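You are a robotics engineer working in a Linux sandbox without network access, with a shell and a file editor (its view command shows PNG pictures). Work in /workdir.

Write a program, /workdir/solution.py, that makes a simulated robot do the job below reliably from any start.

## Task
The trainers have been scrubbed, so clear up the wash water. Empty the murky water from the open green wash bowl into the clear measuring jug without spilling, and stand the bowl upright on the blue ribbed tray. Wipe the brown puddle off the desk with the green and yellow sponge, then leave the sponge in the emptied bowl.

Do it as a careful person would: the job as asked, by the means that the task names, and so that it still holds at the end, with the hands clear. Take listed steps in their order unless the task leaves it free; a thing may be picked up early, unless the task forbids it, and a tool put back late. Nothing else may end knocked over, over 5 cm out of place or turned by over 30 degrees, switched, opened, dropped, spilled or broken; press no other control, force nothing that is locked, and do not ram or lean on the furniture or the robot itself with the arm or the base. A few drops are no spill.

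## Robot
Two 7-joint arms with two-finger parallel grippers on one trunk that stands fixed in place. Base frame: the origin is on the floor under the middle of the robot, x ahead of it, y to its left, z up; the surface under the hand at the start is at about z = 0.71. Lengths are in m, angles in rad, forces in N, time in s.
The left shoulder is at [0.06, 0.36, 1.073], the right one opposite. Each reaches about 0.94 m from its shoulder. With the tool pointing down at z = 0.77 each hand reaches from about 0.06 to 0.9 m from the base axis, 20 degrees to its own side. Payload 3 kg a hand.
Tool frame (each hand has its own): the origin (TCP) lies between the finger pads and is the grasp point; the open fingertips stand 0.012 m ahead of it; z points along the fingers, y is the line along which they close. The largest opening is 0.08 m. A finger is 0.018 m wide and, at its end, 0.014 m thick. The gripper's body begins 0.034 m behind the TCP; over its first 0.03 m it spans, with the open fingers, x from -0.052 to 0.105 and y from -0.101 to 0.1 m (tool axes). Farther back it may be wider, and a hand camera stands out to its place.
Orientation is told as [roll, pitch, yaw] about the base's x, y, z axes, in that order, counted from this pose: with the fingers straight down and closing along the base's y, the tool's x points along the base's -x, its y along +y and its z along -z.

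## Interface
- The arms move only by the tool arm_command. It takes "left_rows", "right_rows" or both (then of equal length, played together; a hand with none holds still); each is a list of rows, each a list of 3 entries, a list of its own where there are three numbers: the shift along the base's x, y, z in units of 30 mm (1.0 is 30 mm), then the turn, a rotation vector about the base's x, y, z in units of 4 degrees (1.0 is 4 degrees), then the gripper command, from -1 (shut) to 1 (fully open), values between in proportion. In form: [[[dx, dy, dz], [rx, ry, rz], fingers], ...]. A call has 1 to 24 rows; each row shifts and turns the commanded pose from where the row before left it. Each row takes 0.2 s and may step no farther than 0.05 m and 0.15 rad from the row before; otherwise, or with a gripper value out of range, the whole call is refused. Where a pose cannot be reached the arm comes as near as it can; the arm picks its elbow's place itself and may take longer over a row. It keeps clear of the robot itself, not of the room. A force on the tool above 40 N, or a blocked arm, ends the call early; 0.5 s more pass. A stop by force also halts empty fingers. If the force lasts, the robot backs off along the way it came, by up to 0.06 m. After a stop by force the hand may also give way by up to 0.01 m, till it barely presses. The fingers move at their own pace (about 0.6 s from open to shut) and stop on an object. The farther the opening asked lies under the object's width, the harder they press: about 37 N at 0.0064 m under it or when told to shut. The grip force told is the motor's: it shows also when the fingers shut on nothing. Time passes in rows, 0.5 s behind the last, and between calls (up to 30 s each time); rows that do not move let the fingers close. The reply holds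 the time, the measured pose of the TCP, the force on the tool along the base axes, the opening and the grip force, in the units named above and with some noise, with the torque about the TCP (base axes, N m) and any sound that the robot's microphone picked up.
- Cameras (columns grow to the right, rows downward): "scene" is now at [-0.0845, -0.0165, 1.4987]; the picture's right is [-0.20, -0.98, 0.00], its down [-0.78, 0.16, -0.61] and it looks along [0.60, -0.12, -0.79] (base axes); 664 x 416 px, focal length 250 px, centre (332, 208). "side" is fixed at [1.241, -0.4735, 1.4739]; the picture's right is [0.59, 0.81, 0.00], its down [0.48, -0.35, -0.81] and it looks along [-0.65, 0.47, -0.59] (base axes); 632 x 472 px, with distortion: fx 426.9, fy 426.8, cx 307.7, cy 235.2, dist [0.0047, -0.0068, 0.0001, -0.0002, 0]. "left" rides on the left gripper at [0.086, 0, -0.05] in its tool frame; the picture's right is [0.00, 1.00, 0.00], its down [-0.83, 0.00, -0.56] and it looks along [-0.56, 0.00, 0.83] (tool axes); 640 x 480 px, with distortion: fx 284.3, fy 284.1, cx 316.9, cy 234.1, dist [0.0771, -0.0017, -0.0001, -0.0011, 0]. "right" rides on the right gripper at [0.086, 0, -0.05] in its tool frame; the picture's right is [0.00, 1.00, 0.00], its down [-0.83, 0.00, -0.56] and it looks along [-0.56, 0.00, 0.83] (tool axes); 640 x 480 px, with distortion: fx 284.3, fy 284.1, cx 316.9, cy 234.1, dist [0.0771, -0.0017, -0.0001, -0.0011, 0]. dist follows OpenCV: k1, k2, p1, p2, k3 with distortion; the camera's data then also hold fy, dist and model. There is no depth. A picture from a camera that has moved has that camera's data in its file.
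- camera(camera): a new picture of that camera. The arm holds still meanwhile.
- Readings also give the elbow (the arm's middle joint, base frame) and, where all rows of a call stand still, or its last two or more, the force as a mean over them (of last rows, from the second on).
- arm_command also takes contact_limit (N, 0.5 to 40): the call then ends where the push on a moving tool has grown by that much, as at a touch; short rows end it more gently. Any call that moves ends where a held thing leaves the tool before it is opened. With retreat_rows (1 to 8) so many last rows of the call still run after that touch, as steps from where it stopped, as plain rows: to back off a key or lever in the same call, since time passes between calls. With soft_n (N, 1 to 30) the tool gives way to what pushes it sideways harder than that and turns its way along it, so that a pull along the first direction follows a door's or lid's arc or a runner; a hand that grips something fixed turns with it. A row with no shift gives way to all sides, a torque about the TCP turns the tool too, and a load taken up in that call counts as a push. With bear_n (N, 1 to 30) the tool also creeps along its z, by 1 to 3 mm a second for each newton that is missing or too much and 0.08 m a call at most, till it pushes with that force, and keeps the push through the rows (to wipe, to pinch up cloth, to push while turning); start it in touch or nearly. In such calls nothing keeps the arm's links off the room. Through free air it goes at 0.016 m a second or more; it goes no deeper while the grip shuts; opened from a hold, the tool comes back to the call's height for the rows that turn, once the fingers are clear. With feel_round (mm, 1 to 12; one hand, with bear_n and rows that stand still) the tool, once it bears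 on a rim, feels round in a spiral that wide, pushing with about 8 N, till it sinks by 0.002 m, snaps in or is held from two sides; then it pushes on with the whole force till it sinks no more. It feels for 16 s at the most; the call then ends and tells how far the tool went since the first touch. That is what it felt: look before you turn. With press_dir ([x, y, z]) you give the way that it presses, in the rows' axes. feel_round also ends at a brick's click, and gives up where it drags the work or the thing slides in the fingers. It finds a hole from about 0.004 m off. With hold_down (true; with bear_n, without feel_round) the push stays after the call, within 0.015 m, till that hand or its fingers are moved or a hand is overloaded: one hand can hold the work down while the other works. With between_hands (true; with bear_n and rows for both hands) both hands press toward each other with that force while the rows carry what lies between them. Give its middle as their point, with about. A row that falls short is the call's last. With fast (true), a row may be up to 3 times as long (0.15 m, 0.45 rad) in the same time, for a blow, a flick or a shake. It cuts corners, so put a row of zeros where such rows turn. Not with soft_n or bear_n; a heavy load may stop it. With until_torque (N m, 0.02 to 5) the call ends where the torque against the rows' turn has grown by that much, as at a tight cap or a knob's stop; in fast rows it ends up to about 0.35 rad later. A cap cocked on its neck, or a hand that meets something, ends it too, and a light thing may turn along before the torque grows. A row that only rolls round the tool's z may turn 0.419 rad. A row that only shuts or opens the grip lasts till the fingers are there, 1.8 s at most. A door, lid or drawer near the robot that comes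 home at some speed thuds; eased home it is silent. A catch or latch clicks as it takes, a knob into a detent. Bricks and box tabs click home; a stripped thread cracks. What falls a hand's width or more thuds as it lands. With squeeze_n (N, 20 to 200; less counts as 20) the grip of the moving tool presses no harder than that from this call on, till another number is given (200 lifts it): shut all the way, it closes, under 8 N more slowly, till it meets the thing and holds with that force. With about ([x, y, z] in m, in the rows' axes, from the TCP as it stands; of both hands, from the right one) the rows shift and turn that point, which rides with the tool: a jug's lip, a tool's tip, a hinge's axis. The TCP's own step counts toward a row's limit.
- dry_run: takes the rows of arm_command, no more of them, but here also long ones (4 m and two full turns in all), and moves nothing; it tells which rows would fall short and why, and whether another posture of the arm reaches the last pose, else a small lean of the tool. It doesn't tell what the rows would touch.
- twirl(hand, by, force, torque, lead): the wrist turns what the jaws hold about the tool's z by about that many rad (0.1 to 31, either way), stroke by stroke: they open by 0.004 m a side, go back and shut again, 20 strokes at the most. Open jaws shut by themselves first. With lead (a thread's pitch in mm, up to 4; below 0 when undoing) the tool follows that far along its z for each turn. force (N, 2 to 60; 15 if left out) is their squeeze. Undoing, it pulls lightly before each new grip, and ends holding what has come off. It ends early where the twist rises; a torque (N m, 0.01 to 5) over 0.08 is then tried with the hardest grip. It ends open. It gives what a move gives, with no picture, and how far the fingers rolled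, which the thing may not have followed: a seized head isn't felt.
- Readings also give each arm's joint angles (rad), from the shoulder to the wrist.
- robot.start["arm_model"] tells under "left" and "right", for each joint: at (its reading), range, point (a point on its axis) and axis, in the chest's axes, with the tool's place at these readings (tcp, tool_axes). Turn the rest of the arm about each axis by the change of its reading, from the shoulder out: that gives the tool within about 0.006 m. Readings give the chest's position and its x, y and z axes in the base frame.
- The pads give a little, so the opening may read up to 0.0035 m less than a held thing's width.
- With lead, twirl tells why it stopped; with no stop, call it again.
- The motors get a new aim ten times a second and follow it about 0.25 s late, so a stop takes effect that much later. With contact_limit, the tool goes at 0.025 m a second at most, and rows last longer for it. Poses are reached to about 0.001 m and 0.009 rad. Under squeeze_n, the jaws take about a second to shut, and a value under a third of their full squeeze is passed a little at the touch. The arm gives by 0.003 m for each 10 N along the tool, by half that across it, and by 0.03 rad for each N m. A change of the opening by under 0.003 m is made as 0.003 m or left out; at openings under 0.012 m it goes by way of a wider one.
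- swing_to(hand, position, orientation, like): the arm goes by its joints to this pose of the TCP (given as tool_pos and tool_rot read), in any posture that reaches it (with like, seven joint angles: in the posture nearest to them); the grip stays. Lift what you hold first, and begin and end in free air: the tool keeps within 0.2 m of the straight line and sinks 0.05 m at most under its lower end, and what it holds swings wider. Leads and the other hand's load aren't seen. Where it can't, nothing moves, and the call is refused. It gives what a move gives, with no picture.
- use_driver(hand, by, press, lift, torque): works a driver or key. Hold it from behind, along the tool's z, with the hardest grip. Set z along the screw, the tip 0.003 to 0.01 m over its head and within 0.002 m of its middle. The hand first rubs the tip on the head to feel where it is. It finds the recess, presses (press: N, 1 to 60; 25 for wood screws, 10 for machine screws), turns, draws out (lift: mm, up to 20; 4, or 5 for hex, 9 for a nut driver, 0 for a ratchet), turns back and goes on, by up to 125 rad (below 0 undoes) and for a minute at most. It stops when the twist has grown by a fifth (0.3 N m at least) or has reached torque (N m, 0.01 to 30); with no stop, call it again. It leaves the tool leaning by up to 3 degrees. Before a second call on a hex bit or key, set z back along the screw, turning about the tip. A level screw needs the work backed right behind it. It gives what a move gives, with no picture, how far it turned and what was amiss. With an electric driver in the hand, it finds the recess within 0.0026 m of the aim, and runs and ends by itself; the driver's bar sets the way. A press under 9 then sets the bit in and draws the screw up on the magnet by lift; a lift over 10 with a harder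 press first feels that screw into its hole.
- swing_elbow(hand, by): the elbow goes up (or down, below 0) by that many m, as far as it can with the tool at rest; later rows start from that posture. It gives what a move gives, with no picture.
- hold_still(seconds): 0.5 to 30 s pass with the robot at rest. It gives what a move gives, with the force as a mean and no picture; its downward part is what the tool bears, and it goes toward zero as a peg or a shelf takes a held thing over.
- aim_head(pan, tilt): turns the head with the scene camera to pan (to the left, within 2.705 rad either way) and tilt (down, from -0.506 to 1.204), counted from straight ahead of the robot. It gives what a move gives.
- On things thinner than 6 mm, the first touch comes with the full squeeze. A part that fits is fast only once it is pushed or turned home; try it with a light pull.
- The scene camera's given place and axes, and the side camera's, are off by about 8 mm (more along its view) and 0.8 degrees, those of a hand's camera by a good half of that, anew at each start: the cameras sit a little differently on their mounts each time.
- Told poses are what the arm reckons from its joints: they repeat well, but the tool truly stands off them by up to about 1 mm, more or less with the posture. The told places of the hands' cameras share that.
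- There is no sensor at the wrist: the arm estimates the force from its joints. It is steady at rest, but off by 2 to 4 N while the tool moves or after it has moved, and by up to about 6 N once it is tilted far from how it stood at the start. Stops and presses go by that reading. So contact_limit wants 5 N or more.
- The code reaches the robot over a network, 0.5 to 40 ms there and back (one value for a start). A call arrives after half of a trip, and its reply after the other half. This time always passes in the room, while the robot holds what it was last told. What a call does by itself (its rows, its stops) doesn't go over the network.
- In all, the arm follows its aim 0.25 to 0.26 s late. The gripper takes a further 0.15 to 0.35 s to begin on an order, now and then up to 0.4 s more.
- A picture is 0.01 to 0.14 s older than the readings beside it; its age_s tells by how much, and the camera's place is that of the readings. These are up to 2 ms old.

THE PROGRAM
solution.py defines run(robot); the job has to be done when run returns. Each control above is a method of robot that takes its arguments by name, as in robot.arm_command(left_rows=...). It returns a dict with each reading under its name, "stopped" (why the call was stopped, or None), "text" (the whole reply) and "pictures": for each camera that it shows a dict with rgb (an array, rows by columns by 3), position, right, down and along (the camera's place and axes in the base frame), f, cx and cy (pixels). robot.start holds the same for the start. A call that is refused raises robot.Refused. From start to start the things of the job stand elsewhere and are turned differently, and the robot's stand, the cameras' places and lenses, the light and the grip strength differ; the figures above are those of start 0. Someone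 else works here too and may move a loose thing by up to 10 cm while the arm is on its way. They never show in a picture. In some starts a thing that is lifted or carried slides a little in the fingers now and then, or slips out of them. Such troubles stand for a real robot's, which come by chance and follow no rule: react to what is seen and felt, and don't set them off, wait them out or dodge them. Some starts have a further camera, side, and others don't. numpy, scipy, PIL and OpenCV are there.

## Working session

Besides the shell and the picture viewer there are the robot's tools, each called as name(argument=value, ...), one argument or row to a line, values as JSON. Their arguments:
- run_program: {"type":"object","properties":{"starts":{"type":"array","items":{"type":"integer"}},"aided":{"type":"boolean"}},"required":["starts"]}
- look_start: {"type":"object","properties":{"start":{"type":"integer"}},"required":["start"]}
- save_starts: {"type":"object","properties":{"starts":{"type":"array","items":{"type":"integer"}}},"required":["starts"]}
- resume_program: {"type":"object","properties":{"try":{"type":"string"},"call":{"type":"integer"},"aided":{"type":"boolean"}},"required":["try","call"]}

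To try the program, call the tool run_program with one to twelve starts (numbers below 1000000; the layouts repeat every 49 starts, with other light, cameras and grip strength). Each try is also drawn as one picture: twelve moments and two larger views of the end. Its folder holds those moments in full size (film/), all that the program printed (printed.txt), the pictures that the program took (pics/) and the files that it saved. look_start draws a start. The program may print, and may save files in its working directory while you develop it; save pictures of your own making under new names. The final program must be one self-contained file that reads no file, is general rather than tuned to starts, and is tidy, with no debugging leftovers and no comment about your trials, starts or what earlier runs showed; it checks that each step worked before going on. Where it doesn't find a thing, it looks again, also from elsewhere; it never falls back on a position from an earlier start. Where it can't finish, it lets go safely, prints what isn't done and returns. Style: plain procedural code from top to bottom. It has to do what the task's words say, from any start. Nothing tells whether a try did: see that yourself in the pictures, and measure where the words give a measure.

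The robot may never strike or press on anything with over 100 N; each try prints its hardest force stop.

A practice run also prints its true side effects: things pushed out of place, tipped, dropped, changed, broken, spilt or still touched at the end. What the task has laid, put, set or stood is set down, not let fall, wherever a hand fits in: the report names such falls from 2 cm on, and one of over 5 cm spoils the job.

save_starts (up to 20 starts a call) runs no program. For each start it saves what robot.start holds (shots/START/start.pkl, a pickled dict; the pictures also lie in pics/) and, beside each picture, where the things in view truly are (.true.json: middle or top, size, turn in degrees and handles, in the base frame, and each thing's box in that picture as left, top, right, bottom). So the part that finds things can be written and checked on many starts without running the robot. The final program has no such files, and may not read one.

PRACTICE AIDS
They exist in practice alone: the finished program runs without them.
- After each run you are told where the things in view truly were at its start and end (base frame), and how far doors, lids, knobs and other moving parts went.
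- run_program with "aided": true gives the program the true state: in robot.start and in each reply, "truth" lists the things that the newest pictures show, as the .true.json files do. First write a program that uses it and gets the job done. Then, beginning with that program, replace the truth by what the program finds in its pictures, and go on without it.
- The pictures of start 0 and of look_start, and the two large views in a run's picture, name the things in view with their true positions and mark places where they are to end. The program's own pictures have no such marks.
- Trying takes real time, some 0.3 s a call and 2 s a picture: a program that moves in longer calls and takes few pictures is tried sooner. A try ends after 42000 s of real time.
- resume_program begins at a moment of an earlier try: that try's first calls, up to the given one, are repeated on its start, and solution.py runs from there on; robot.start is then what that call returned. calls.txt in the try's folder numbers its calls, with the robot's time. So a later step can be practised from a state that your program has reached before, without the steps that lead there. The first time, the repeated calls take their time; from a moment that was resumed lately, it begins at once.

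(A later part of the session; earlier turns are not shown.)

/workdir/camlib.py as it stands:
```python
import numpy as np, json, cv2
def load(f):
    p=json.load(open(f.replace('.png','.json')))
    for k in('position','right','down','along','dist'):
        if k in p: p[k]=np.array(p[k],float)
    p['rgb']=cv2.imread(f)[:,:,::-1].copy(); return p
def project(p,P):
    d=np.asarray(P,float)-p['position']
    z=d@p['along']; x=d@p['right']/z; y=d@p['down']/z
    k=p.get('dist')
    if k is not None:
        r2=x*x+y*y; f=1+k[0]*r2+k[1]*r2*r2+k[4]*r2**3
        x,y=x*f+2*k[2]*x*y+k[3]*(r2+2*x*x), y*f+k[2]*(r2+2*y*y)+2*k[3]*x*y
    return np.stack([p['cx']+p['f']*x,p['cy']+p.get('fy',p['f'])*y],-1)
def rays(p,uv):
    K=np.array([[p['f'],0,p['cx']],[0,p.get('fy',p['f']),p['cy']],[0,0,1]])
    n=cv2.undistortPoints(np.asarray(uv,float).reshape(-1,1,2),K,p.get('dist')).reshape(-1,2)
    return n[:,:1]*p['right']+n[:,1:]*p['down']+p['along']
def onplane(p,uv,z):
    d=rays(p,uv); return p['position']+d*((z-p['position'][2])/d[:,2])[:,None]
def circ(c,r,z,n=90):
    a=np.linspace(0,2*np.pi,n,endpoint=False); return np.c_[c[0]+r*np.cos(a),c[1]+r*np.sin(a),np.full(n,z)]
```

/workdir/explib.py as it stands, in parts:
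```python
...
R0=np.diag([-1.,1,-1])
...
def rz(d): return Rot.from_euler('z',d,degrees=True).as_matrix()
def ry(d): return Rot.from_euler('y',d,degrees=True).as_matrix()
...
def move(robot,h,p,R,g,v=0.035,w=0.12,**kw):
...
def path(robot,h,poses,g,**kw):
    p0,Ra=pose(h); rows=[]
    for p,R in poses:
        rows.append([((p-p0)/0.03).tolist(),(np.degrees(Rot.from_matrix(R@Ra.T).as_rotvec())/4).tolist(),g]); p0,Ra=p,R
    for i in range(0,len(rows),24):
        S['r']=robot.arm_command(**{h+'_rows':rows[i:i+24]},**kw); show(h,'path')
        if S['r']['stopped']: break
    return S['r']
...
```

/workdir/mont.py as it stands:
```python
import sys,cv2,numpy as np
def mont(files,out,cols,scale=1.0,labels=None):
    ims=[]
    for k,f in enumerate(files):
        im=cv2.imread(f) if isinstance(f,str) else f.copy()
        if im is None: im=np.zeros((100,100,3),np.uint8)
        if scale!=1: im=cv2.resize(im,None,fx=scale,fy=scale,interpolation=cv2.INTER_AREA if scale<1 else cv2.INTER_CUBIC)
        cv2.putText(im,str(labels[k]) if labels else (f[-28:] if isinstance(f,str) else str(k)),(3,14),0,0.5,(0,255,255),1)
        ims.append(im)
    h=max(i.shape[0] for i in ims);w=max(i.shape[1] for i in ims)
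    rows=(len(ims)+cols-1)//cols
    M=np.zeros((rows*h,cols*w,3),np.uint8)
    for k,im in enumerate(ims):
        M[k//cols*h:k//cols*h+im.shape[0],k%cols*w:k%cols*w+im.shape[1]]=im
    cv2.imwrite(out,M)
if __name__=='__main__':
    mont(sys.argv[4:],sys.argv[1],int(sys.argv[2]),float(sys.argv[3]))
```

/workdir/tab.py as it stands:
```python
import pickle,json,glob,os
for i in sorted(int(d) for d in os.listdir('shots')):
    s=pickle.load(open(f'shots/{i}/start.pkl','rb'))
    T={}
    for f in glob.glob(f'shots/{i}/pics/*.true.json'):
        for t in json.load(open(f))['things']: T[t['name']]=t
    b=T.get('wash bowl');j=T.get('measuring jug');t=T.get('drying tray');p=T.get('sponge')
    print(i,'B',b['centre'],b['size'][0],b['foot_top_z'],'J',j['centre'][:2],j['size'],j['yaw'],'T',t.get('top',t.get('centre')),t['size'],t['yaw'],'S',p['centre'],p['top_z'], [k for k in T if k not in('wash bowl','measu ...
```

resume_program(
  try="runs/004_start0",
  call=61,
  aided=true,
)

```text
start 0: the program ran to its end; ended at 145 s after 38 calls; force stops 0; side effects: none; picture: runs/013_start0/film.png
truly, at the start (base frame, m): wash bowl middle [0.808, 0.349, 0.755], turned 83.0 degrees; measuring jug middle [0.422, 0.181, 0.782], turned -153.0 degrees; drying tray top [0.42, -0.1, 0.717], turned -90.0 degrees; sponge middle [0.707, -0.375, 0.726]
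truly, at the end (base frame, m): wash bowl middle [0.423, -0.101, 0.762], turned 171.0 degrees; measuring jug middle [0.422, 0.181, 0.782], turned -153.0 degrees; drying tray top [0.42, -0.1, 0.717], turned -90.0 degrees; sponge middle [0.423, -0.101, 0.742]; drying tray middle [0.42, -0.1, 0.719], turned -90.0 degrees; black tin lid middle [0.558, -0.335, 0.727], turned -90.0 degrees; black polish tin middle [0.558, -0.335, 0.719], turned -90.0 degrees; left desk drawer middle [0.411, 0.06, 0.615], slid to 0.0 (shut 0.0, open 0.26); sticker middle [0.712, -0.18, 0.71], turned -80.0 degrees; nail brush middle [0.56, -0.445, 0.727], turned -102.0 degrees; right desk drawer middle [0.411, -0.44, 0.615], slid to 0.0 (shut 0.0, open 0.26)
truly, parts that move: left desk drawer slides from 0 (shut) to 260 (open) mm: 0 at the start, 0 to 0 on the way, 0 at the end; right desk drawer slides from 0 (shut) to 260 (open) mm: 0 at the start, 0 to 0 on the way, 0 at the end; insole ball turns from -50 (shut) to 65 (open) degrees: -0 at the start, -0 to -0 on the way, -0 at the end; insole ball turns from -50 (shut) to 65 (open) degrees: -0 at the start, -0 to -0 on the way, -0 at the end; insole ball turns from -50 (shut) to 65 (open) degrees: -0 at the start, -0 to -0 on the way, -0 at the end
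.611, -0.164, 1.862, 0.147, 0.684, 1.766] stop None []
    right sponge {'centre': [0.673, -0.181, 0.817], 'corners': [[0.703, -0.225, 0.804], [0.704, -0.138, 0.805], [0.642, -0.137, 0.805], [0.641, -0.225, 0.805]], 'top_z': 0.835} []
move t 135.1 [0.423, -0.102, 0.88] [-0.1, 0.0, -89.9] F [0.4, 0.2, 0.4] T [-0.14, 0.05, 0.06] w 0.0463 4.3 q [1.557, 0.096, -0.916, 2.58, 0.161, 0.51, 2.072] stop None []
    right sponge {'centre': [0.423, -0.102, 0.867], 'corners': [[0.454, -0.145, 0.854], [0.454, -0.058, 0.854], [0.392, -0.058, 0.854], [0.392, -0.145, 0.854]], 'top_z': 0.885} []
move t 136.7 [0.4227, -0.1007, 0.7901] [-0.1, 0.0, -89.9] F [1.7, 1.5, 1.1] T [-0.2, 0.17, -0.04] w 0.0463 5.1 q [1.295, 0.403, -0.559, 2.517, 0.66, 0.349, 1.712] stop None []
hold t 137.7 [0.4227, -0.1006, 0.7902] [-0.1, 0.0, -89.9] F [1.9, 1.5, 1.1] T [-0.2, 0.18, -0.03] w 0.0463 4.9 q [1.295, 0.403, -0.559, 2.517, 0.658, 0.349, 1.712] stop None []
move t 140.6 [0.4229, -0.1006, 0.7721] [-0.1, 0.0, -89.9] F [0.1, -0.3, 1.5] T [0.0, -0.02, 0.03] w 0.0463 4.8 q [1.239, 0.454, -0.49, 2.494, 0.724, 0.319, 1.663] stop stopped in row 12 (right hand): the force on the tool changed by as much as was asked; the commanded pose now lies on the row's line, as far along as the tool got []
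    right sponge {'centre': [0.423, -0.101, 0.759], 'corners': [[0.454, -0.144, 0.746], [0.454, -0.057, 0.746], [0.392, -0.057, 0.747], [0.392, -0.144, 0.747]], 'top_z': 0.777} []
    right wash bowl {'centre': [0.423, -0.101, 0.761], 'yaw': 171.0, 'tilt': 0, 'foot_top_z': [0.717, 0.806]} []
grip t 142.8 [0.423, -0.1005, 0.7722] [-0.1, 0.0, -89.9] F [0.4, -0.7, 1.4] T [0.03, 0.02, 0.05] w 0.0723 0.1 q [1.239, 0.454, -0.49, 2.494, 0.724, 0.319, 1.663] stop None []
    right sponge {'centre': [0.423, -0.101, 0.742], 'corners': [[0.453, -0.145, 0.743], [0.453, -0.056, 0.745], [0.393, -0.056, 0.73], [0.393, -0.145, 0.743]], 'top_z': 0.758} []
    right wash bowl {'centre': [0.423, -0.101, 0.762], 'yaw': 171.0, 'tilt': 0, 'foot_top_z': [0.717, 0.806]} []
move t 144.6 [0.4228, -0.1014, 0.8996] [0.5, 0.1, -89.9] F [0.9, 0.9, 1.8] T [-0.14, 0.18, 0.02] w 0.0723 0.0 q [2.162, 0.091, -1.52, 2.581, 0.166, 0.553, 2.072] stop None []
    right sponge {'centre': [0.423, -0.101, 0.742], 'corners': [[0.453, -0.145, 0.743], [0.453, -0.056, 0.745], [0.393, -0.056, 0.73], [0.393, -0.145, 0.743]], 'top_z': 0.758} []
    right wash bowl {'centre': [0.423, -0.101, 0.762], 'yaw': 171.0, 'tilt': 0, 'foot_top_z': [0.717, 0.806]} []
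```

```bash
cd /workdir; R=runs/013_start0; sed 's/stop None \[\]//; s/ q \[[^]]*\]//; s/corners.*top_z/tz/' $R/printed.txt | cut -c1-150 | head -32;  python3 - <<'E'
import cv2,glob
from mont import mont
ims=[];L=[]
for r,l in [('011','d12 r3.2'),('012','d22 r2.5 lat8')]:
    F=sorted(glob.glob(f'runs/{r}_start0/pics/*_right.png'))
    ims+=[cv2.convertScaleAbs(cv2.imread(f)[::-1,::-1],alpha=1.3) for f in F[-1:]]; L+=[l]
F=sorted(glob.glob(f'runs/013_start0/pics/*_right.png'))[-16:]
F=[F[i] for i in (0,1,3,4,5,6,8,11,12,15)]
ims+=[cv2.imread(f) for f in F]; L+=[f[-13:] for f in F]
mont(ims,'v/a.png',4,0.75,L)
E
```

```text
move t 99.4 [0.7067, -0.3749, 0.8459] [-0.2, 0.1, -61.1] F [1.2, -1.0, 1.4] T [-0.02, 0.11, 0.03] w 0.08 0.0 
    right sponge {'centre': [0.707, -0.375, 0.726], 'tz': 0.742} []
move t 101.8 [0.7068, -0.3752, 0.7366] [0.1, -0.1, -61.0] F [0.7, 0.0, 0.7] T [-0.2, 0.18, 0.01] w 0.08 0.0 
    right sponge {'centre': [0.707, -0.375, 0.726], 'tz': 0.742} []
hold t 102.8 [0.7068, -0.3752, 0.7368] [0.1, -0.2, -61.0] F [0.8, 0.1, 0.6] T [-0.21, 0.19, 0.02] w 0.08 0.1 
grip t 104.9 [0.7067, -0.3752, 0.7372] [0.1, -0.2, -61.0] F [-0.4, -0.2, 2.3] T [-0.2, 0.04, 0.05] w 0.0464 5.5 
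    right sponge {'centre': [0.707, -0.375, 0.726], 'tz': 0.742} []
move t 106.2 [0.7074, -0.3748, 0.8251] [-0.1, 0.1, -60.5] F [-0.5, 0.3, -0.1] T [-0.06, 0.0, -0.05] w 0.0463 4.9 
    right sponge {'centre': [0.707, -0.375, 0.813], 'tz': 0.83} []
move t 108.7 [0.6713, -0.1854, 0.8303] [0.1, 0.1, -89.9] F [1.5, -0.1, -1.0] T [-0.03, 0.16, 0.04] w 0.0463 4.7 
    right sponge {'centre': [0.672, -0.185, 0.818], 'tz': 0.835} []
move t 110.0 [0.6716, -0.1856, 0.7497] [0.0, 0.0, -90.4] F [1.8, 0.1, 1.1] T [-0.04, 0.21, 0.06] w 0.0463 4.9 
hold t 111.0 [0.6718, -0.1845, 0.7494] [0.0, 0.0, -90.4] F [0.9, 0.3, 0.0] T [-0.03, 0.11, 0.02] w 0.0463 4.4 
move t 113.3 [0.6724, -0.1847, 0.7375] [-0.1, 0.0, -89.9] F [-1.8, 1.6, 2.5] T [-0.13, -0.12, 0.03] w 0.0464 5.3 stop stopped in row 9 (right hand): t
    right sponge {'centre': [0.673, -0.185, 0.727], 'tz': 0.743} []
wipe t 116.6 [0.6728, -0.0458, 0.7332] [-0.1, -0.1, -90.0] F [-0.3, -2.3, 6.6] T [-0.17, 0.02, 0.05] w 0.0465 5.2 
    right sponge {'centre': [0.673, -0.047, 0.726], 'tz': 0.743} []
wipe t 119.9 [0.6722, -0.1823, 0.7325] [0.0, 0.2, -89.8] F [0.9, 4.0, 7.7] T [-0.26, 0.34, 0.06] w 0.0465 5.8 
    right sponge {'centre': [0.672, -0.181, 0.726], 'tz': 0.743} []
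move t 121.5 [0.6717, -0.1854, 0.8299] [0.0, -0.3, -90.2] F [0.4, -0.4, 1.7] T [0.07, 0.07, 0.13] w 0.0463 5.0 
    right sponge {'centre': [0.672, -0.185, 0.817], 'tz': 0.835} []
move t 124.0 [0.6731, -0.1822, 0.7364] [0.1, -0.3, -90.2] F [1.2, 0.7, 4.5] T [-0.29, 0.24, 0.01] w 0.0464 5.0 
wipe t 127.3 [0.6735, -0.0424, 0.7328] [0.2, -0.1, -90.0] F [1.5, -2.6, 6.1] T [-0.13, 0.17, 0.07] w 0.0465 4.8 
    right sponge {'centre': [0.674, -0.044, 0.726], 'tz': 0.743} []
wipe t 130.7 [0.6726, -0.1797, 0.7328] [0.2, 0.1, -89.8] F [0.0, 3.2, 5.6] T [-0.23, 0.19, 0.05] w 0.0465 5.5 
    right sponge {'centre': [0.673, -0.178, 0.726], 'tz': 0.743} []
move t 132.2 [0.6729, -0.1815, 0.8302] [-0.2, -0.2, -90.3] F [0.6, 0.0, -1.1] T [-0.09, 0.18, -0.14] w 0.0463 5.2 
    right sponge {'centre': [0.673, -0.181, 0.817], 'tz': 0.835} []
move t 135.1 [0.423, -0.102, 0.88] [-0.1, 0.0, -89.9] F [0.4, 0.2, 0.4] T [-0.14, 0.05, 0.06] w 0.0463 4.3 
    right sponge {'centre': [0.423, -0.102, 0.867], 'tz': 0.885} []
move t 136.7 [0.4227, -0.1007, 0.7901] [-0.1, 0.0, -89.9] F [1.7, 1.5, 1.1] T [-0.2, 0.17, -0.04] w 0.0463 5.1 
hold t 137.7 [0.4227, -0.1006, 0.7902] [-0.1, 0.0, -89.9] F [1.9, 1.5, 1.1] T [-0.2, 0.18, -0.03] w 0.0463 4.9 
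```

View /workdir/v/a.png

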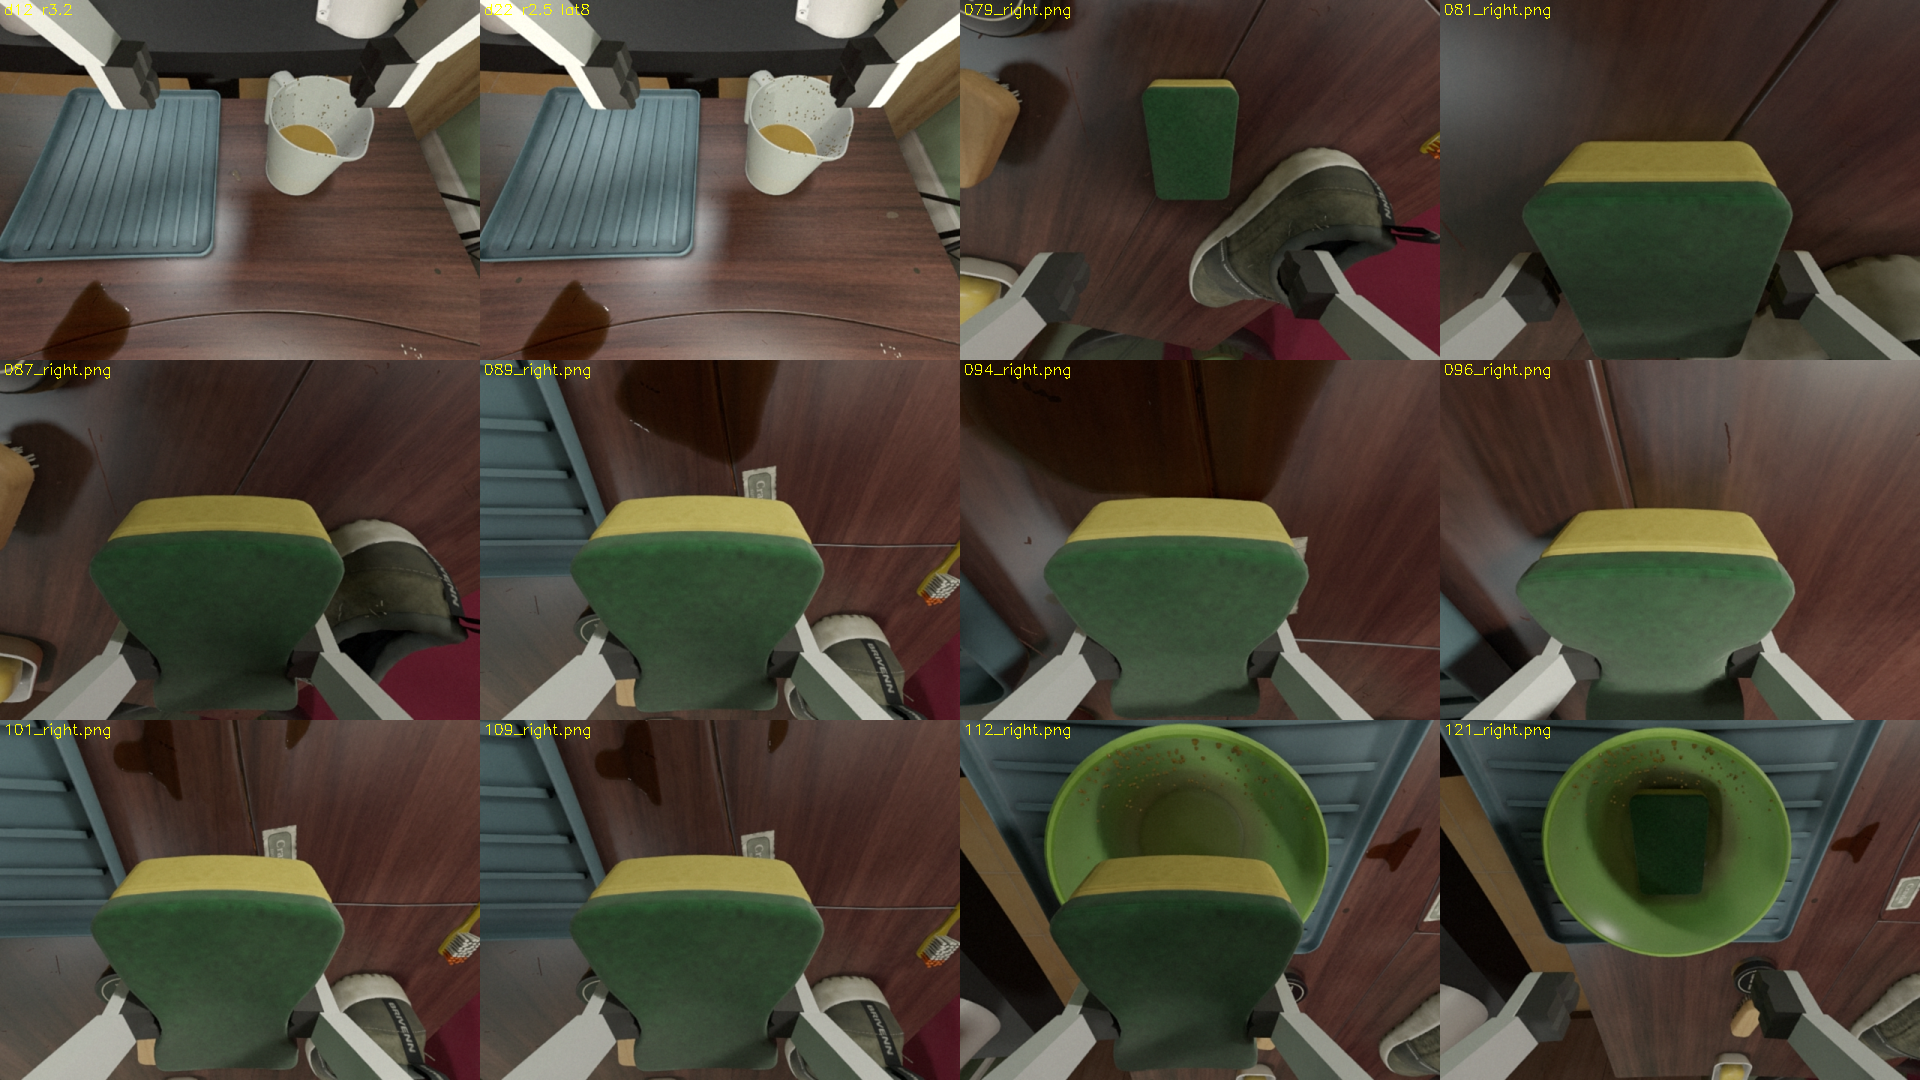

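```bash
cd /workdir
cat > tri.py <<'E'
from camlib import *
def tri(obs):
    A=np.zeros((3,3));b=np.zeros(3)
    for p,uv in obs:
        d=rays(p,[uv])[0];d/=np.linalg.norm(d);M=np.eye(3)-np.outer(d,d);A+=M;b+=M@p['position']
    return np.linalg.solve(A,b)
if __name__=='__main__':
    S,L,D=[load(f'shots/0/pics/000_{c}.png') for c in('scene','left','side')]
    print('shade opening',tri([(S,(218,80)),(L,(238,390)),(D,(520,256))]))
    for n,uv in [('l',(202,402)),('r',(273,378))]: print(n,onplane(L,[uv],1.0))
E
python3 tri.py; python3 - <<'E'
import sys; sys.path.insert(0,'/workdir')
from camlib import *
from mont import mont
import json,glob
ims=[];L=[]
for i in range(40):
    T={}
    for f in glob.glob(f'shots/{i}/pics/*.true.json'):
        for t in json.load(open(f))['things']: T[t['name']]=t
    c=T['sponge']['centre']; p=load(f'shots/{i}/pics/000_right.png')
    g=np.arange(-100,100)*0.002
    X,Y=np.meshgrid(c[0]-g,c[1]-g,indexing='ij'); uv=project(p,np.stack([X,Y,X*0+0.73],-1)).astype(np.float32)
    ims.append(cv2.convertScaleAbs(cv2.remap(p['rgb'][:,:,::-1],uv[...,0],uv[...,1],cv2.INTER_LINEAR),alpha=1.4)); L.append(i)
mont(ims,'v/a.png',10,1,L)
E
python3 mont.py v/b.png 3 1 shots/{13,16,31}/pics/000_left.png shots/{13,16,31}/pics/000_side.png
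```

```text
shade opening [0.98690812 0.20126607 1.01041209]
l [[1.05166856 0.1216072  1.        ]]
r [[0.97999271 0.25498529 1.        ]]
```

View /workdir/v/a.png

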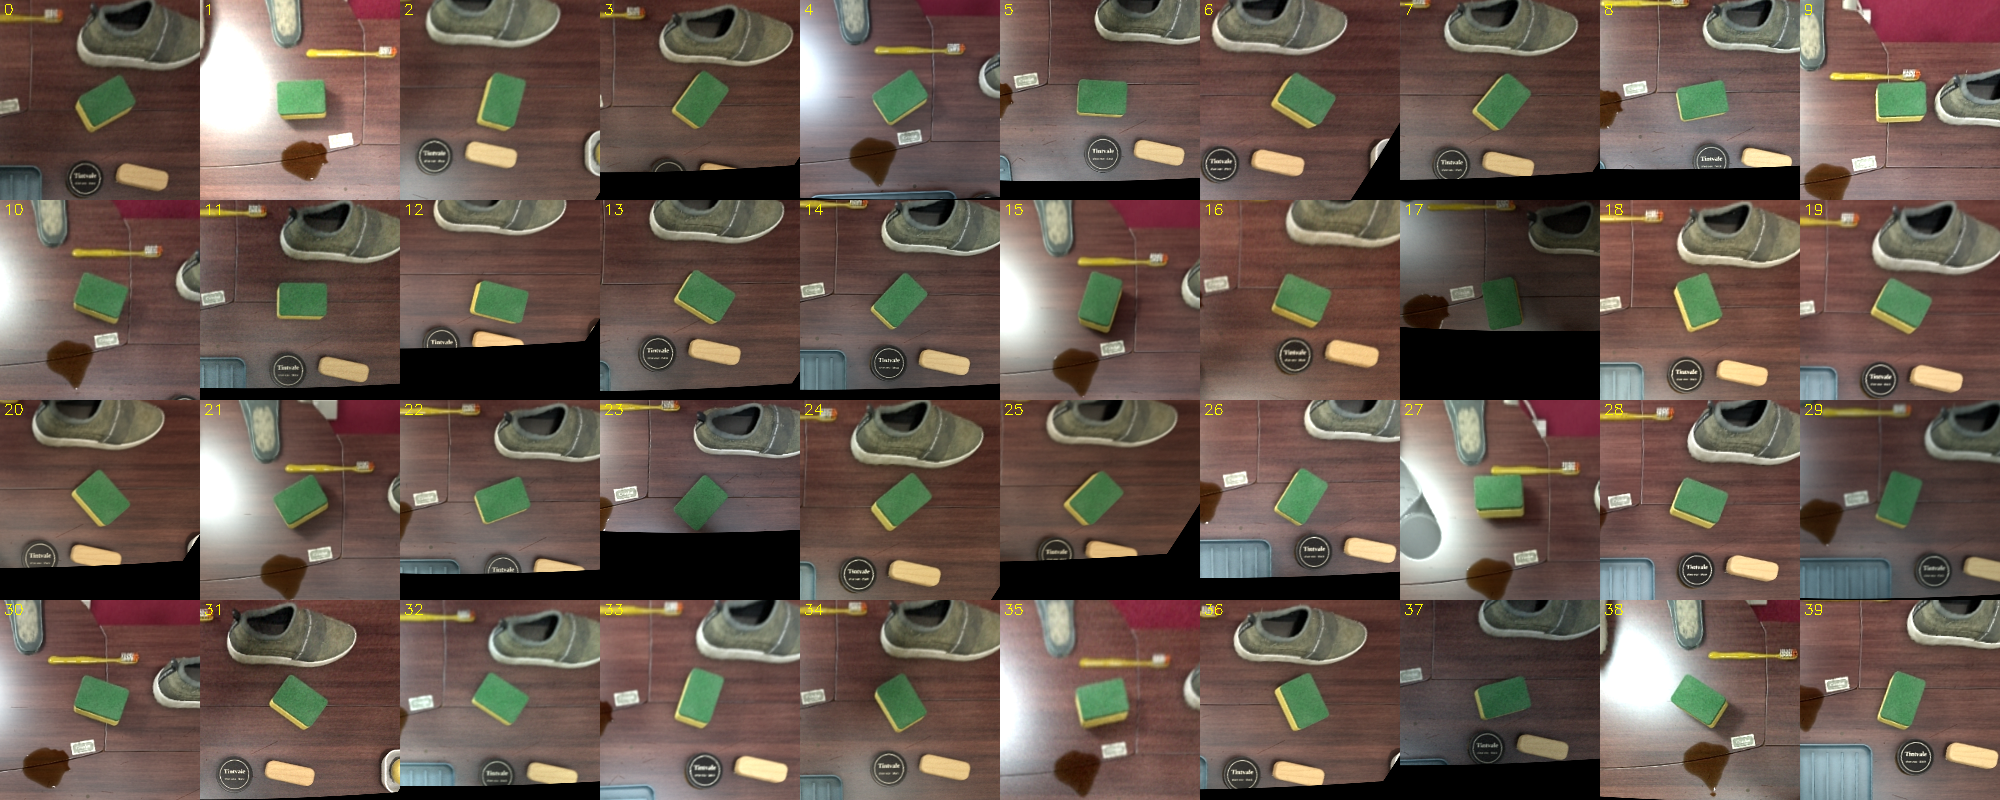

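View /workdir/v/b.png

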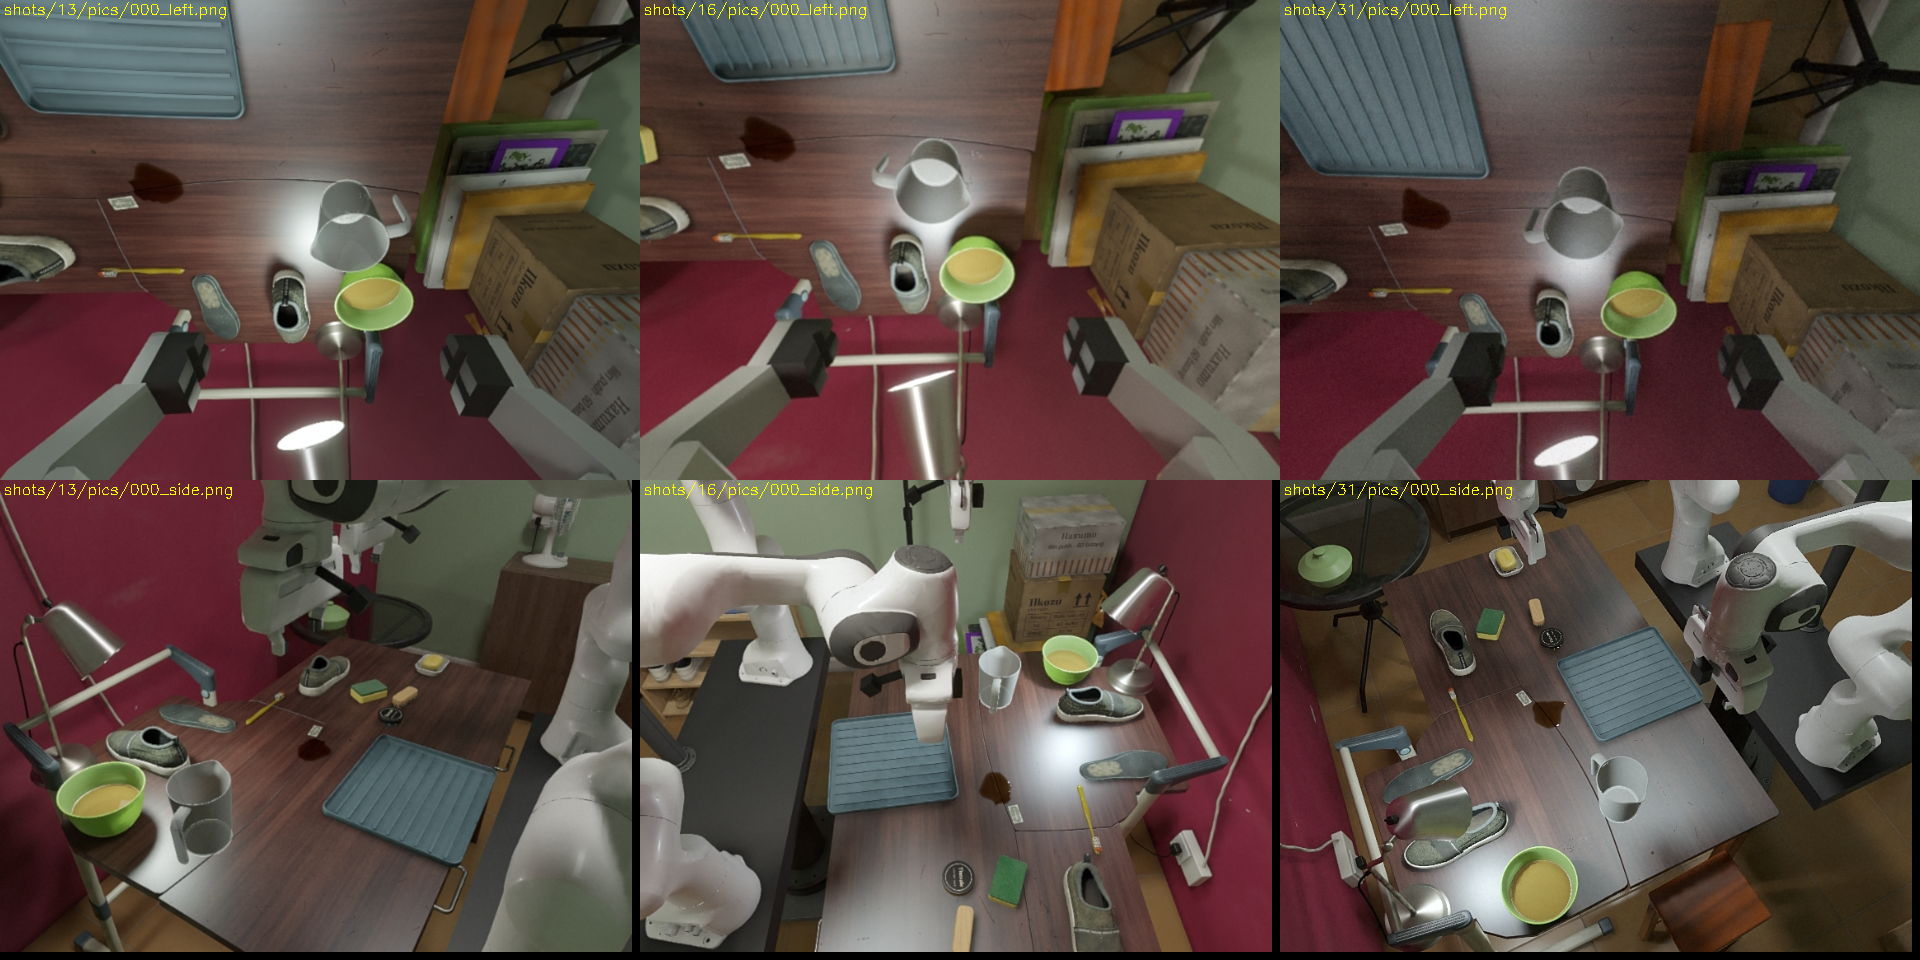

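```bash
cd /workdir
python3 - <<'E'
import pickle,numpy as np
A=[]
for i in range(40):
    s=pickle.load(open(f'/workdir/shots/{i}/start.pkl','rb'))
    A.append(s['left_tool_pos']+s['right_tool_pos']+s['left_tool_rot']+s['right_tool_rot']+s['head pan, tilt']+s['chest position']+[s['pictures']['left']['f'],s['pictures']['right']['f'],s['pictures']['scene']['f']]+list(s['pictures']['left']['rgb'].shape[:2])+list(s['pictures']['scene']['rgb'].shape[:2])+[s['left_grip_width']])
A=np.array(A);np.set_printoptions(suppress=True,linewidth=200);print(A.min(0));print(A.max(0))
E
cat > body.py <<'E'
def show(*a): pass
def run(robot):
    S['r']=robot.start
    import pickle
    out=[]
    def snap(c):
        r=robot.camera(camera=c); p=r['pictures'][c]; p['cam']=c; p['truth']=r.get('truth'); p['state']={k:v for k,v in S['r'].items() if k not in('pictures','truth','text')}; out.append(p)
    S['r']=robot.aim_head(pan=0.1,tilt=0.88)
    move(robot,'right',[0.5,-0.38,1.15],R0,1)
    move(robot,'left',[0.55,0.28,1.17],ry(-15)@R0,1); snap('scene'); snap('left')
    move(robot,'left',[0.55,0.23,1.17],ry(-15)@R0,1); snap('left')
    move(robot,'left',[0.52,0.15,1.0],rz(0)@R0,1); snap('left')
    move(robot,'left',[0.58,0.17,1.0],rz(-90)@R0,1); snap('left')
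    move(robot,'left',[0.62,0.15,1.04],rz(-170)@R0,1); snap('left')
    move(robot,'left',[0.5,0.4,1.15],rz(-90)@R0,1)
    snap('right')
    move(robot,'right',[0.5,-0.33,1.15],R0,1); snap('right')
    move(robot,'right',[0.58,-0.25,0.98],R0,1); snap('right')
    move(robot,'right',[0.62,-0.27,0.98],rz(90)@R0,1); snap('right')
    move(robot,'right',[0.68,-0.22,1.02],rz(170)@R0,1); snap('right')
    for p in out: p['rgb']=None
    pickle.dump(out,open('views.pkl','wb'))
E
cat explib.py body.py > solution.py
```

```text
[  0.4548   0.1708   1.126    0.4825  -0.3598   1.1281  -0.003   -0.002   -0.002   -0.002   -0.002   -0.002   -0.295    0.763   -0.0002  -0.0002   1.0728 284.3    284.3    249.6    480.     640.
 416.     664.       0.0799]
[  0.6436   0.3879   1.2334   0.6946  -0.0506   1.2283   0.003    0.002    0.002    0.002    0.002    0.002    0.429    1.108    0.0002   0.0002   1.0732 284.3    284.3    345.3    480.     640.
 416.     664.       0.0802]
```

run_program(
  starts=[57,58,65,66,69,76,85,50],
  aided=true,
)

```text
start 57: the program ran to its end; ended at 35 s after 23 calls; force stops 0; side effects: sponge was laid on the spill, not wiped over it; picture: runs/014_start57/film.png
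truly, at the start (base frame, m): wash bowl middle [0.879, 0.242, 0.755], turned -90.0 degrees; measuring jug middle [0.679, 0.269, 0.782], turned 148.0 degrees; drying tray top [0.359, -0.008, 0.717], turned -178.0 degrees; sponge middle [0.631, -0.367, 0.726]
truly, at the end (base frame, m): wash bowl middle [0.879, 0.242, 0.755], turned -90.0 degrees; measuring jug middle [0.679, 0.269, 0.782], turned 148.0 degrees; drying tray top [0.359, -0.008, 0.717], turned -178.0 degrees; sponge middle [0.631, -0.367, 0.726]; sticker middle [0.662, -0.23, 0.71], turned -81.0 degrees; yellow toothbrush middle [0.84, -0.25, 0.718], turned -90.0 degrees; black tin lid middle [0.508, -0.385, 0.727], turned -90.0 degrees; black polish tin middle [0.508, -0.385, 0.719], turned -90.0 degrees; right insole middle [0.919, -0.118, 0.716], turned 6.0 degrees; right trainer middle [0.78, -0.5, 0.758], turned -90.0 degrees; left insole middle [0.915, -0.109, 0.712], turned 8.0 degrees; nail brush middle [0.51, -0.495, 0.727], turned -102.0 degrees
truly, parts that move: lamp head turns from 0 (shut) to 30 (open) degrees: 0.1 at the start, 0.1 to 0.1 on the way, 0.1 at the end; left desk drawer slides from 0 (shut) to 260 (open) mm: 0 at the start, 0 to 0 on the way, 0 at the end; lamp switch turns from 0 (shut) to 60 (open) degrees: 60 at the start, 60 to 60 on the way, 60 at the end

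start 58: the program ran to its end; ended at 35 s after 23 calls; force stops 0; side effects: sponge was laid on the spill, not wiped over it; picture: runs/014_start58/film.png
truly, at the start (base frame, m): wash bowl middle [0.845, 0.354, 0.755], turned 7.0 degrees; measuring jug middle [0.677, 0.064, 0.782], turned -92.0 degrees; drying tray top [0.37, -0.1, 0.717], turned -90.0 degrees; sponge middle [0.78, -0.251, 0.726]; black tin lid middle [0.508, -0.335, 0.727], turned -90.0 degrees; black polish tin middle [0.508, -0.335, 0.719], turned -90.0 degrees
truly, at the end (base frame, m): wash bowl middle [0.845, 0.354, 0.755], turned 7.0 degrees; measuring jug middle [0.677, 0.064, 0.782], turned -92.0 degrees; drying tray top [0.37, -0.1, 0.717], turned -90.0 degrees; sponge middle [0.78, -0.251, 0.726]; sticker middle [0.662, -0.18, 0.71], turned -81.0 degrees; yellow toothbrush middle [0.84, -0.2, 0.718], turned -90.0 degrees; black tin lid middle [0.508, -0.335, 0.727], turned -90.0 degrees; black polish tin middle [0.508, -0.335, 0.719], turned -90.0 degrees; right trainer middle [0.78, -0.45, 0.758], turned -90.0 degrees; nail brush middle [0.51, -0.445, 0.727], turned -102.0 degrees; right insole middle [0.919, -0.068, 0.716], turned 6.0 degrees; left insole middle [0.915, -0.059, 0.712], turned 8.0 degrees
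truly, parts that move: lamp head turns from 0 (shut) to 30 (open) degrees: 0.1 at the start, 0.1 to 0.1 on the way, 0.1 at the end; left desk drawer slides from 0 (shut) to 260 (open) mm: 0 at the start, 0 to 0 on the way, 0 at the end; lamp switch turns from 0 (shut) to 60 (open) degrees: 60 at the start, 60 to 60 on the way, 60 at the end

start 65: the program ran to its end; ended at 35 s after 23 calls; force stops 0; side effects: sponge was laid on the spill, not wiped over it; picture: runs/014_start65/film.png
truly, at the start (base frame, m): wash bowl middle [0.946, 0.307, 0.755], turned -103.0 degrees; measuring jug middle [0.707, 0.203, 0.782], turned -104.0 degrees; drying tray top [0.396, -0.001, 0.717], turned -85.0 degrees; sponge middle [0.667, -0.348, 0.726]
truly, at the end (base frame, m): wash bowl middle [0.946, 0.307, 0.755], turned -103.0 degrees; measuring jug middle [0.707, 0.203, 0.782], turned -104.0 degrees; drying tray top [0.396, -0.001, 0.717], turned -85.0 degrees; sponge middle [0.667, -0.348, 0.726]; sticker middle [0.712, -0.18, 0.71], turned -81.0 degrees; black tin lid middle [0.558, -0.335, 0.727], turned -90.0 degrees; black polish tin middle [0.558, -0.335, 0.719], turned -90.0 degrees; yellow toothbrush middle [0.89, -0.2, 0.718], turned -90.0 degrees; nail brush middle [0.56, -0.445, 0.727], turned -102.0 degrees; right trainer middle [0.83, -0.45, 0.758], turned -90.0 degrees
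truly, parts that move: left desk drawer slides from 0 (shut) to 260 (open) mm: 0 at the start, 0 to 0 on the way, 0 at the end; lamp head turns from 0 (shut) to 30 (open) degrees: 0.1 at the start, 0.1 to 0.1 on the way, 0.1 at the end; right desk drawer slides from 0 (shut) to 260 (open) mm: 0 at the start, 0 to 0 on the way, 0 at the end

start 66: the program ran to its end; ended at 35 s after 23 calls; force stops 0; side effects: sponge was laid on the spill, not wiped over it; picture: runs/014_start66/film.png
truly, at the start (base frame, m): wash bowl middle [0.828, 0.309, 0.755], turned -76.0 degrees; measuring jug middle [0.636, 0.076, 0.782], turned -15.0 degrees; drying tray top [0.316, -0.089, 0.717], turned -180.0 degrees; sponge middle [0.638, -0.268, 0.726]; right trainer middle [0.78, -0.45, 0.758], turned -90.0 degrees; black tin lid middle [0.508, -0.335, 0.727], turned -90.0 degrees; nail brush middle [0.51, -0.445, 0.727], turned -102.0 degrees
truly, at the end (base frame, m): wash bowl middle [0.828, 0.309, 0.755], turned -76.0 degrees; measuring jug middle [0.636, 0.076, 0.782], turned -15.0 degrees; drying tray top [0.316, -0.089, 0.717], turned -180.0 degrees; sponge middle [0.638, -0.268, 0.726]; sticker middle [0.662, -0.18, 0.71], turned -80.0 degrees; yellow toothbrush middle [0.84, -0.199, 0.718], turned -90.0 degrees; black tin lid middle [0.508, -0.335, 0.727], turned -90.0 degrees; black polish tin middle [0.508, -0.335, 0.719], turned -90.0 degrees; right trainer middle [0.78, -0.45, 0.758], turned -90.0 degrees; nail brush middle [0.51, -0.445, 0.727], turned -102.0 degrees; right insole middle [0.919, -0.068, 0.716], turned 6.0 degrees; left insole middle [0.915, -0.059, 0.712], turned 8.0 degrees
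truly, parts that move: lamp head turns from 0 (shut) to 30 (open) degrees: 0.1 at the start, 0.1 to 0.1 on the way, 0.1 at the end; left desk drawer slides from 0 (shut) to 260 (open) mm: 0 at the start, 0 to 0 on the way, 0 at the end; lamp switch turns from 0 (shut) to 60 (open) degrees: 60 at the start, 60 to 60 on the way, 60 at the end

start 69: the program ran to its end; ended at 35 s after 23 calls; force stops 0; side effects: sponge was laid on the spill, not wiped over it; picture: runs/014_start69/film.png
truly, at the start (base frame, m): wash bowl middle [0.881, 0.279, 0.755], turned -84.0 degrees; measuring jug middle [0.673, 0.257, 0.782], turned -21.0 degrees; drying tray top [0.37, -0.15, 0.717], turned -90.0 degrees; sponge middle [0.628, -0.507, 0.726]
truly, at the end (base frame, m): wash bowl middle [0.881, 0.279, 0.755], turned -84.0 degrees; measuring jug middle [0.673, 0.257, 0.782], turned -21.0 degrees; drying tray top [0.37, -0.15, 0.717], turned -90.0 degrees; sponge middle [0.628, -0.507, 0.726]; sticker middle [0.662, -0.23, 0.71], turned -80.0 degrees; yellow toothbrush middle [0.84, -0.249, 0.718], turned -90.0 degrees; black tin lid middle [0.508, -0.385, 0.727], turned -90.0 degrees; black polish tin middle [0.508, -0.385, 0.719], turned -90.0 degrees; right insole middle [0.919, -0.118, 0.716], turned 6.0 degrees; right trainer middle [0.78, -0.5, 0.758], turned -90.0 degrees; left insole middle [0.915, -0.109, 0.712], turned 8.0 degrees; nail brush middle [0.51, -0.495, 0.727], turned -102.0 degrees; drying tray middle [0.37, -0.15, 0.719], turned -90.0 degrees
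truly, parts that move: lamp head turns from 0 (shut) to 30 (open) degrees: 0.1 at the start, 0.1 to 0.1 on the way, 0.1 at the end; left desk drawer slides from 0 (shut) to 260 (open) mm: 0 at the start, 0 to 0 on the way, 0 at the end; lamp switch turns from 0 (shut) to 60 (open) degrees: 60 at the start, 60 to 60 on the way, 60 at the end

start 76: the program ran to its end; ended at 35 s after 23 calls; force stops 0; side effects: sponge was laid on the spill, not wiped over it; picture: runs/014_start76/film.png
truly, at the start (base frame, m): wash bowl middle [0.677, 0.284, 0.755], turned 111.0 degrees; measuring jug middle [0.707, 0.057, 0.782], turned 86.0 degrees; drying tray top [0.37, -0.1, 0.717], turned -90.0 degrees; sponge middle [0.778, -0.128, 0.726]
truly, at the end (base frame, m): wash bowl middle [0.677, 0.284, 0.755], turned 111.0 degrees; measuring jug middle [0.707, 0.057, 0.782], turned 86.0 degrees; drying tray top [0.37, -0.1, 0.717], turned -90.0 degrees; sponge middle [0.778, -0.128, 0.726]; sticker middle [0.662, -0.18, 0.71], turned -81.0 degrees; yellow toothbrush middle [0.84, -0.2, 0.718], turned -90.0 degrees; black tin lid middle [0.508, -0.335, 0.727], turned -90.0 degrees; black polish tin middle [0.508, -0.335, 0.719], turned -90.0 degrees; right trainer middle [0.78, -0.45, 0.758], turned -90.0 degrees; nail brush middle [0.51, -0.445, 0.727], turned -102.0 degrees; right insole middle [0.919, -0.068, 0.716], turned 6.0 degrees; left insole middle [0.915, -0.059, 0.712], turned 8.0 degrees
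truly, parts that move: lamp head turns from 0 (shut) to 30 (open) degrees: 0.1 at the start, 0.1 to 0.1 on the way, 0.1 at the end; left desk drawer slides from 0 (shut) to 260 (open) mm: 0 at the start, 0 to 0 on the way, 0 at the end; lamp switch turns from 0 (shut) to 60 (open) degrees: 60 at the start, 60 to 60 on the way, 60 at the end

start 85: the program ran to its end; ended at 34 s after 23 calls; force stops 0; side effects: sponge was laid on the spill, not wiped over it; picture: runs/014_start85/film.png
truly, at the start (base frame, m): wash bowl middle [0.734, 0.306, 0.755], turned 16.0 degrees; measuring jug middle [0.347, 0.184, 0.782], turned 159.0 degrees; drying tray top [0.403, -0.098, 0.717], turned -2.0 degrees; sponge middle [0.653, -0.455, 0.726]; lamp head middle [0.978, 0.214, 1.054], turned to 0.1 degrees (shut 0.0, open 30.0)
truly, at the end (base frame, m): wash bowl middle [0.734, 0.306, 0.755], turned 16.0 degrees; measuring jug middle [0.347, 0.184, 0.782], turned 159.0 degrees; drying tray top [0.403, -0.098, 0.717], turned -2.0 degrees; sponge middle [0.653, -0.455, 0.726]; sticker middle [0.662, -0.18, 0.71], turned -81.0 degrees; yellow toothbrush middle [0.84, -0.2, 0.718], turned -90.0 degrees; black tin lid middle [0.508, -0.335, 0.727], turned -90.0 degrees; black polish tin middle [0.508, -0.335, 0.719], turned -90.0 degrees; right trainer middle [0.78, -0.45, 0.758], turned -90.0 degrees; nail brush middle [0.51, -0.445, 0.727], turned -102.0 degrees; right insole middle [0.919, -0.068, 0.716], turned 6.0 degrees; left insole middle [0.915, -0.059, 0.712], turned 8.0 degrees; drying tray middle [0.403, -0.098, 0.719], turned -2.0 degrees
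truly, parts that move: lamp head turns from 0 (shut) to 30 (open) degrees: 0.1 at the start, 0.1 to 0.1 on the way, 0.1 at the end; left desk drawer slides from 0 (shut) to 260 (open) mm: 0 at the start, 0 to 0 on the way, 0 at the end; lamp switch turns from 0 (shut) to 60 (open) degrees: 60 at the start, 60 to 60 on the way, 60 at the end

start 50: the program ran to its end; ended at 35 s after 23 calls; force stops 0; side effects: sponge was laid on the spill, not wiped over it; picture: runs/014_start50/film.png
truly, at the start (base frame, m): wash bowl middle [0.825, 0.262, 0.755], turned 5.0 degrees; measuring jug middle [0.598, 0.177, 0.782], turned -29.0 degrees; drying tray top [0.36, -0.137, 0.717], turned 179.0 degrees; sponge middle [0.739, -0.15, 0.726]; lamp head middle [0.978, 0.164, 1.054], turned to 0.1 degrees (shut 0.0, open 30.0); lamp switch middle [1.028, 0.185, 1.127], turned to 60.0 degrees (shut 0.0, open 60.0)
truly, at the end (base frame, m): wash bowl middle [0.825, 0.262, 0.755], turned 5.0 degrees; measuring jug middle [0.598, 0.177, 0.782], turned -29.0 degrees; drying tray top [0.36, -0.137, 0.717], turned 179.0 degrees; sponge middle [0.739, -0.15, 0.726]; sticker middle [0.662, -0.23, 0.71], turned -81.0 degrees; yellow toothbrush middle [0.84, -0.25, 0.718], turned -90.0 degrees; black tin lid middle [0.508, -0.385, 0.727], turned -90.0 degrees; black polish tin middle [0.508, -0.385, 0.719], turned -90.0 degrees; right insole middle [0.919, -0.118, 0.716], turned 6.0 degrees; right trainer middle [0.78, -0.5, 0.758], turned -90.0 degrees; left insole middle [0.915, -0.109, 0.712], turned 8.0 degrees; nail brush middle [0.51, -0.495, 0.727], turned -102.0 degrees
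truly, parts that move: lamp head turns from 0 (shut) to 30 (open) degrees: 0.1 at the start, 0.1 to 0.1 on the way, 0.1 at the end; lamp switch turns from 0 (shut) to 60 (open) degrees: 60 at the start, 60 to 60 on the way, 60 at the end; left desk drawer slides from 0 (shut) to 260 (open) mm: 0 at the start, 0 to 0 on the way, 0 at the end
```

```bash
cd /workdir; ls runs/014_start57 runs/014_start57/pics | tr '\n' ' '; cat > data.py <<'E'
import pickle,glob,json,numpy as np,cv2
from camlib import load
def survey(run):
    V=pickle.load(open(glob.glob(f'runs/{run}/**/views.pkl',recursive=True)[0],'rb'))
    F=[f for f in sorted(glob.glob(f'runs/{run}/pics/*.png')) if '000_' not in f]
    for v,f in zip(V,F):
        assert v['cam'] in f; v['rgb']=cv2.imread(f)[:,:,::-1].copy()
    return V
RUNS=[f'014_start{i}' for i in (57,58,65,66,69,76,85,50)]
def truth_of(start):
    T={}
    for f in glob.glob(f'shots/{start%49}/pics/*.true.json'):
        for t in json.load(open(f))['things']:
            if t['name']=='drying tray' and 'top' not in t: continue
            T[t['name']]=t
    j=T['measuring jug'];a=np.radians(j['yaw']); j['axis']=np.array(j['centre'][:2])-0.0175*np.array([np.cos(a),np.sin(a)])
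    return T
E
python3 - <<'E'
from data import *
from mont import mont
V=survey(RUNS[0]); mont([v['rgb'][:,:,::-1] for v in V],'v/a.png',4,0.7)
E
```

```text
runs/014_start57: calls.txt film film.png pics printed.txt solution.py views.pkl  runs/014_start57/pics: 000_left.json 000_left.png 000_right.json 000_right.png 000_scene.json 000_scene.png 000_side.json 000_side.png 004_scene.json 004_scene.png 005_left.json 005_left.png 007_left.json 007_left.png 009_left.json 009_left.png 012_left.json 012_left.png 014_left.json 014_left.png 017_right.json 017_right.png 019_right.json 019_right.png 021_right.json 021_right.png 024_right.json 024_right.png 026_right.json 026_right.png 
```

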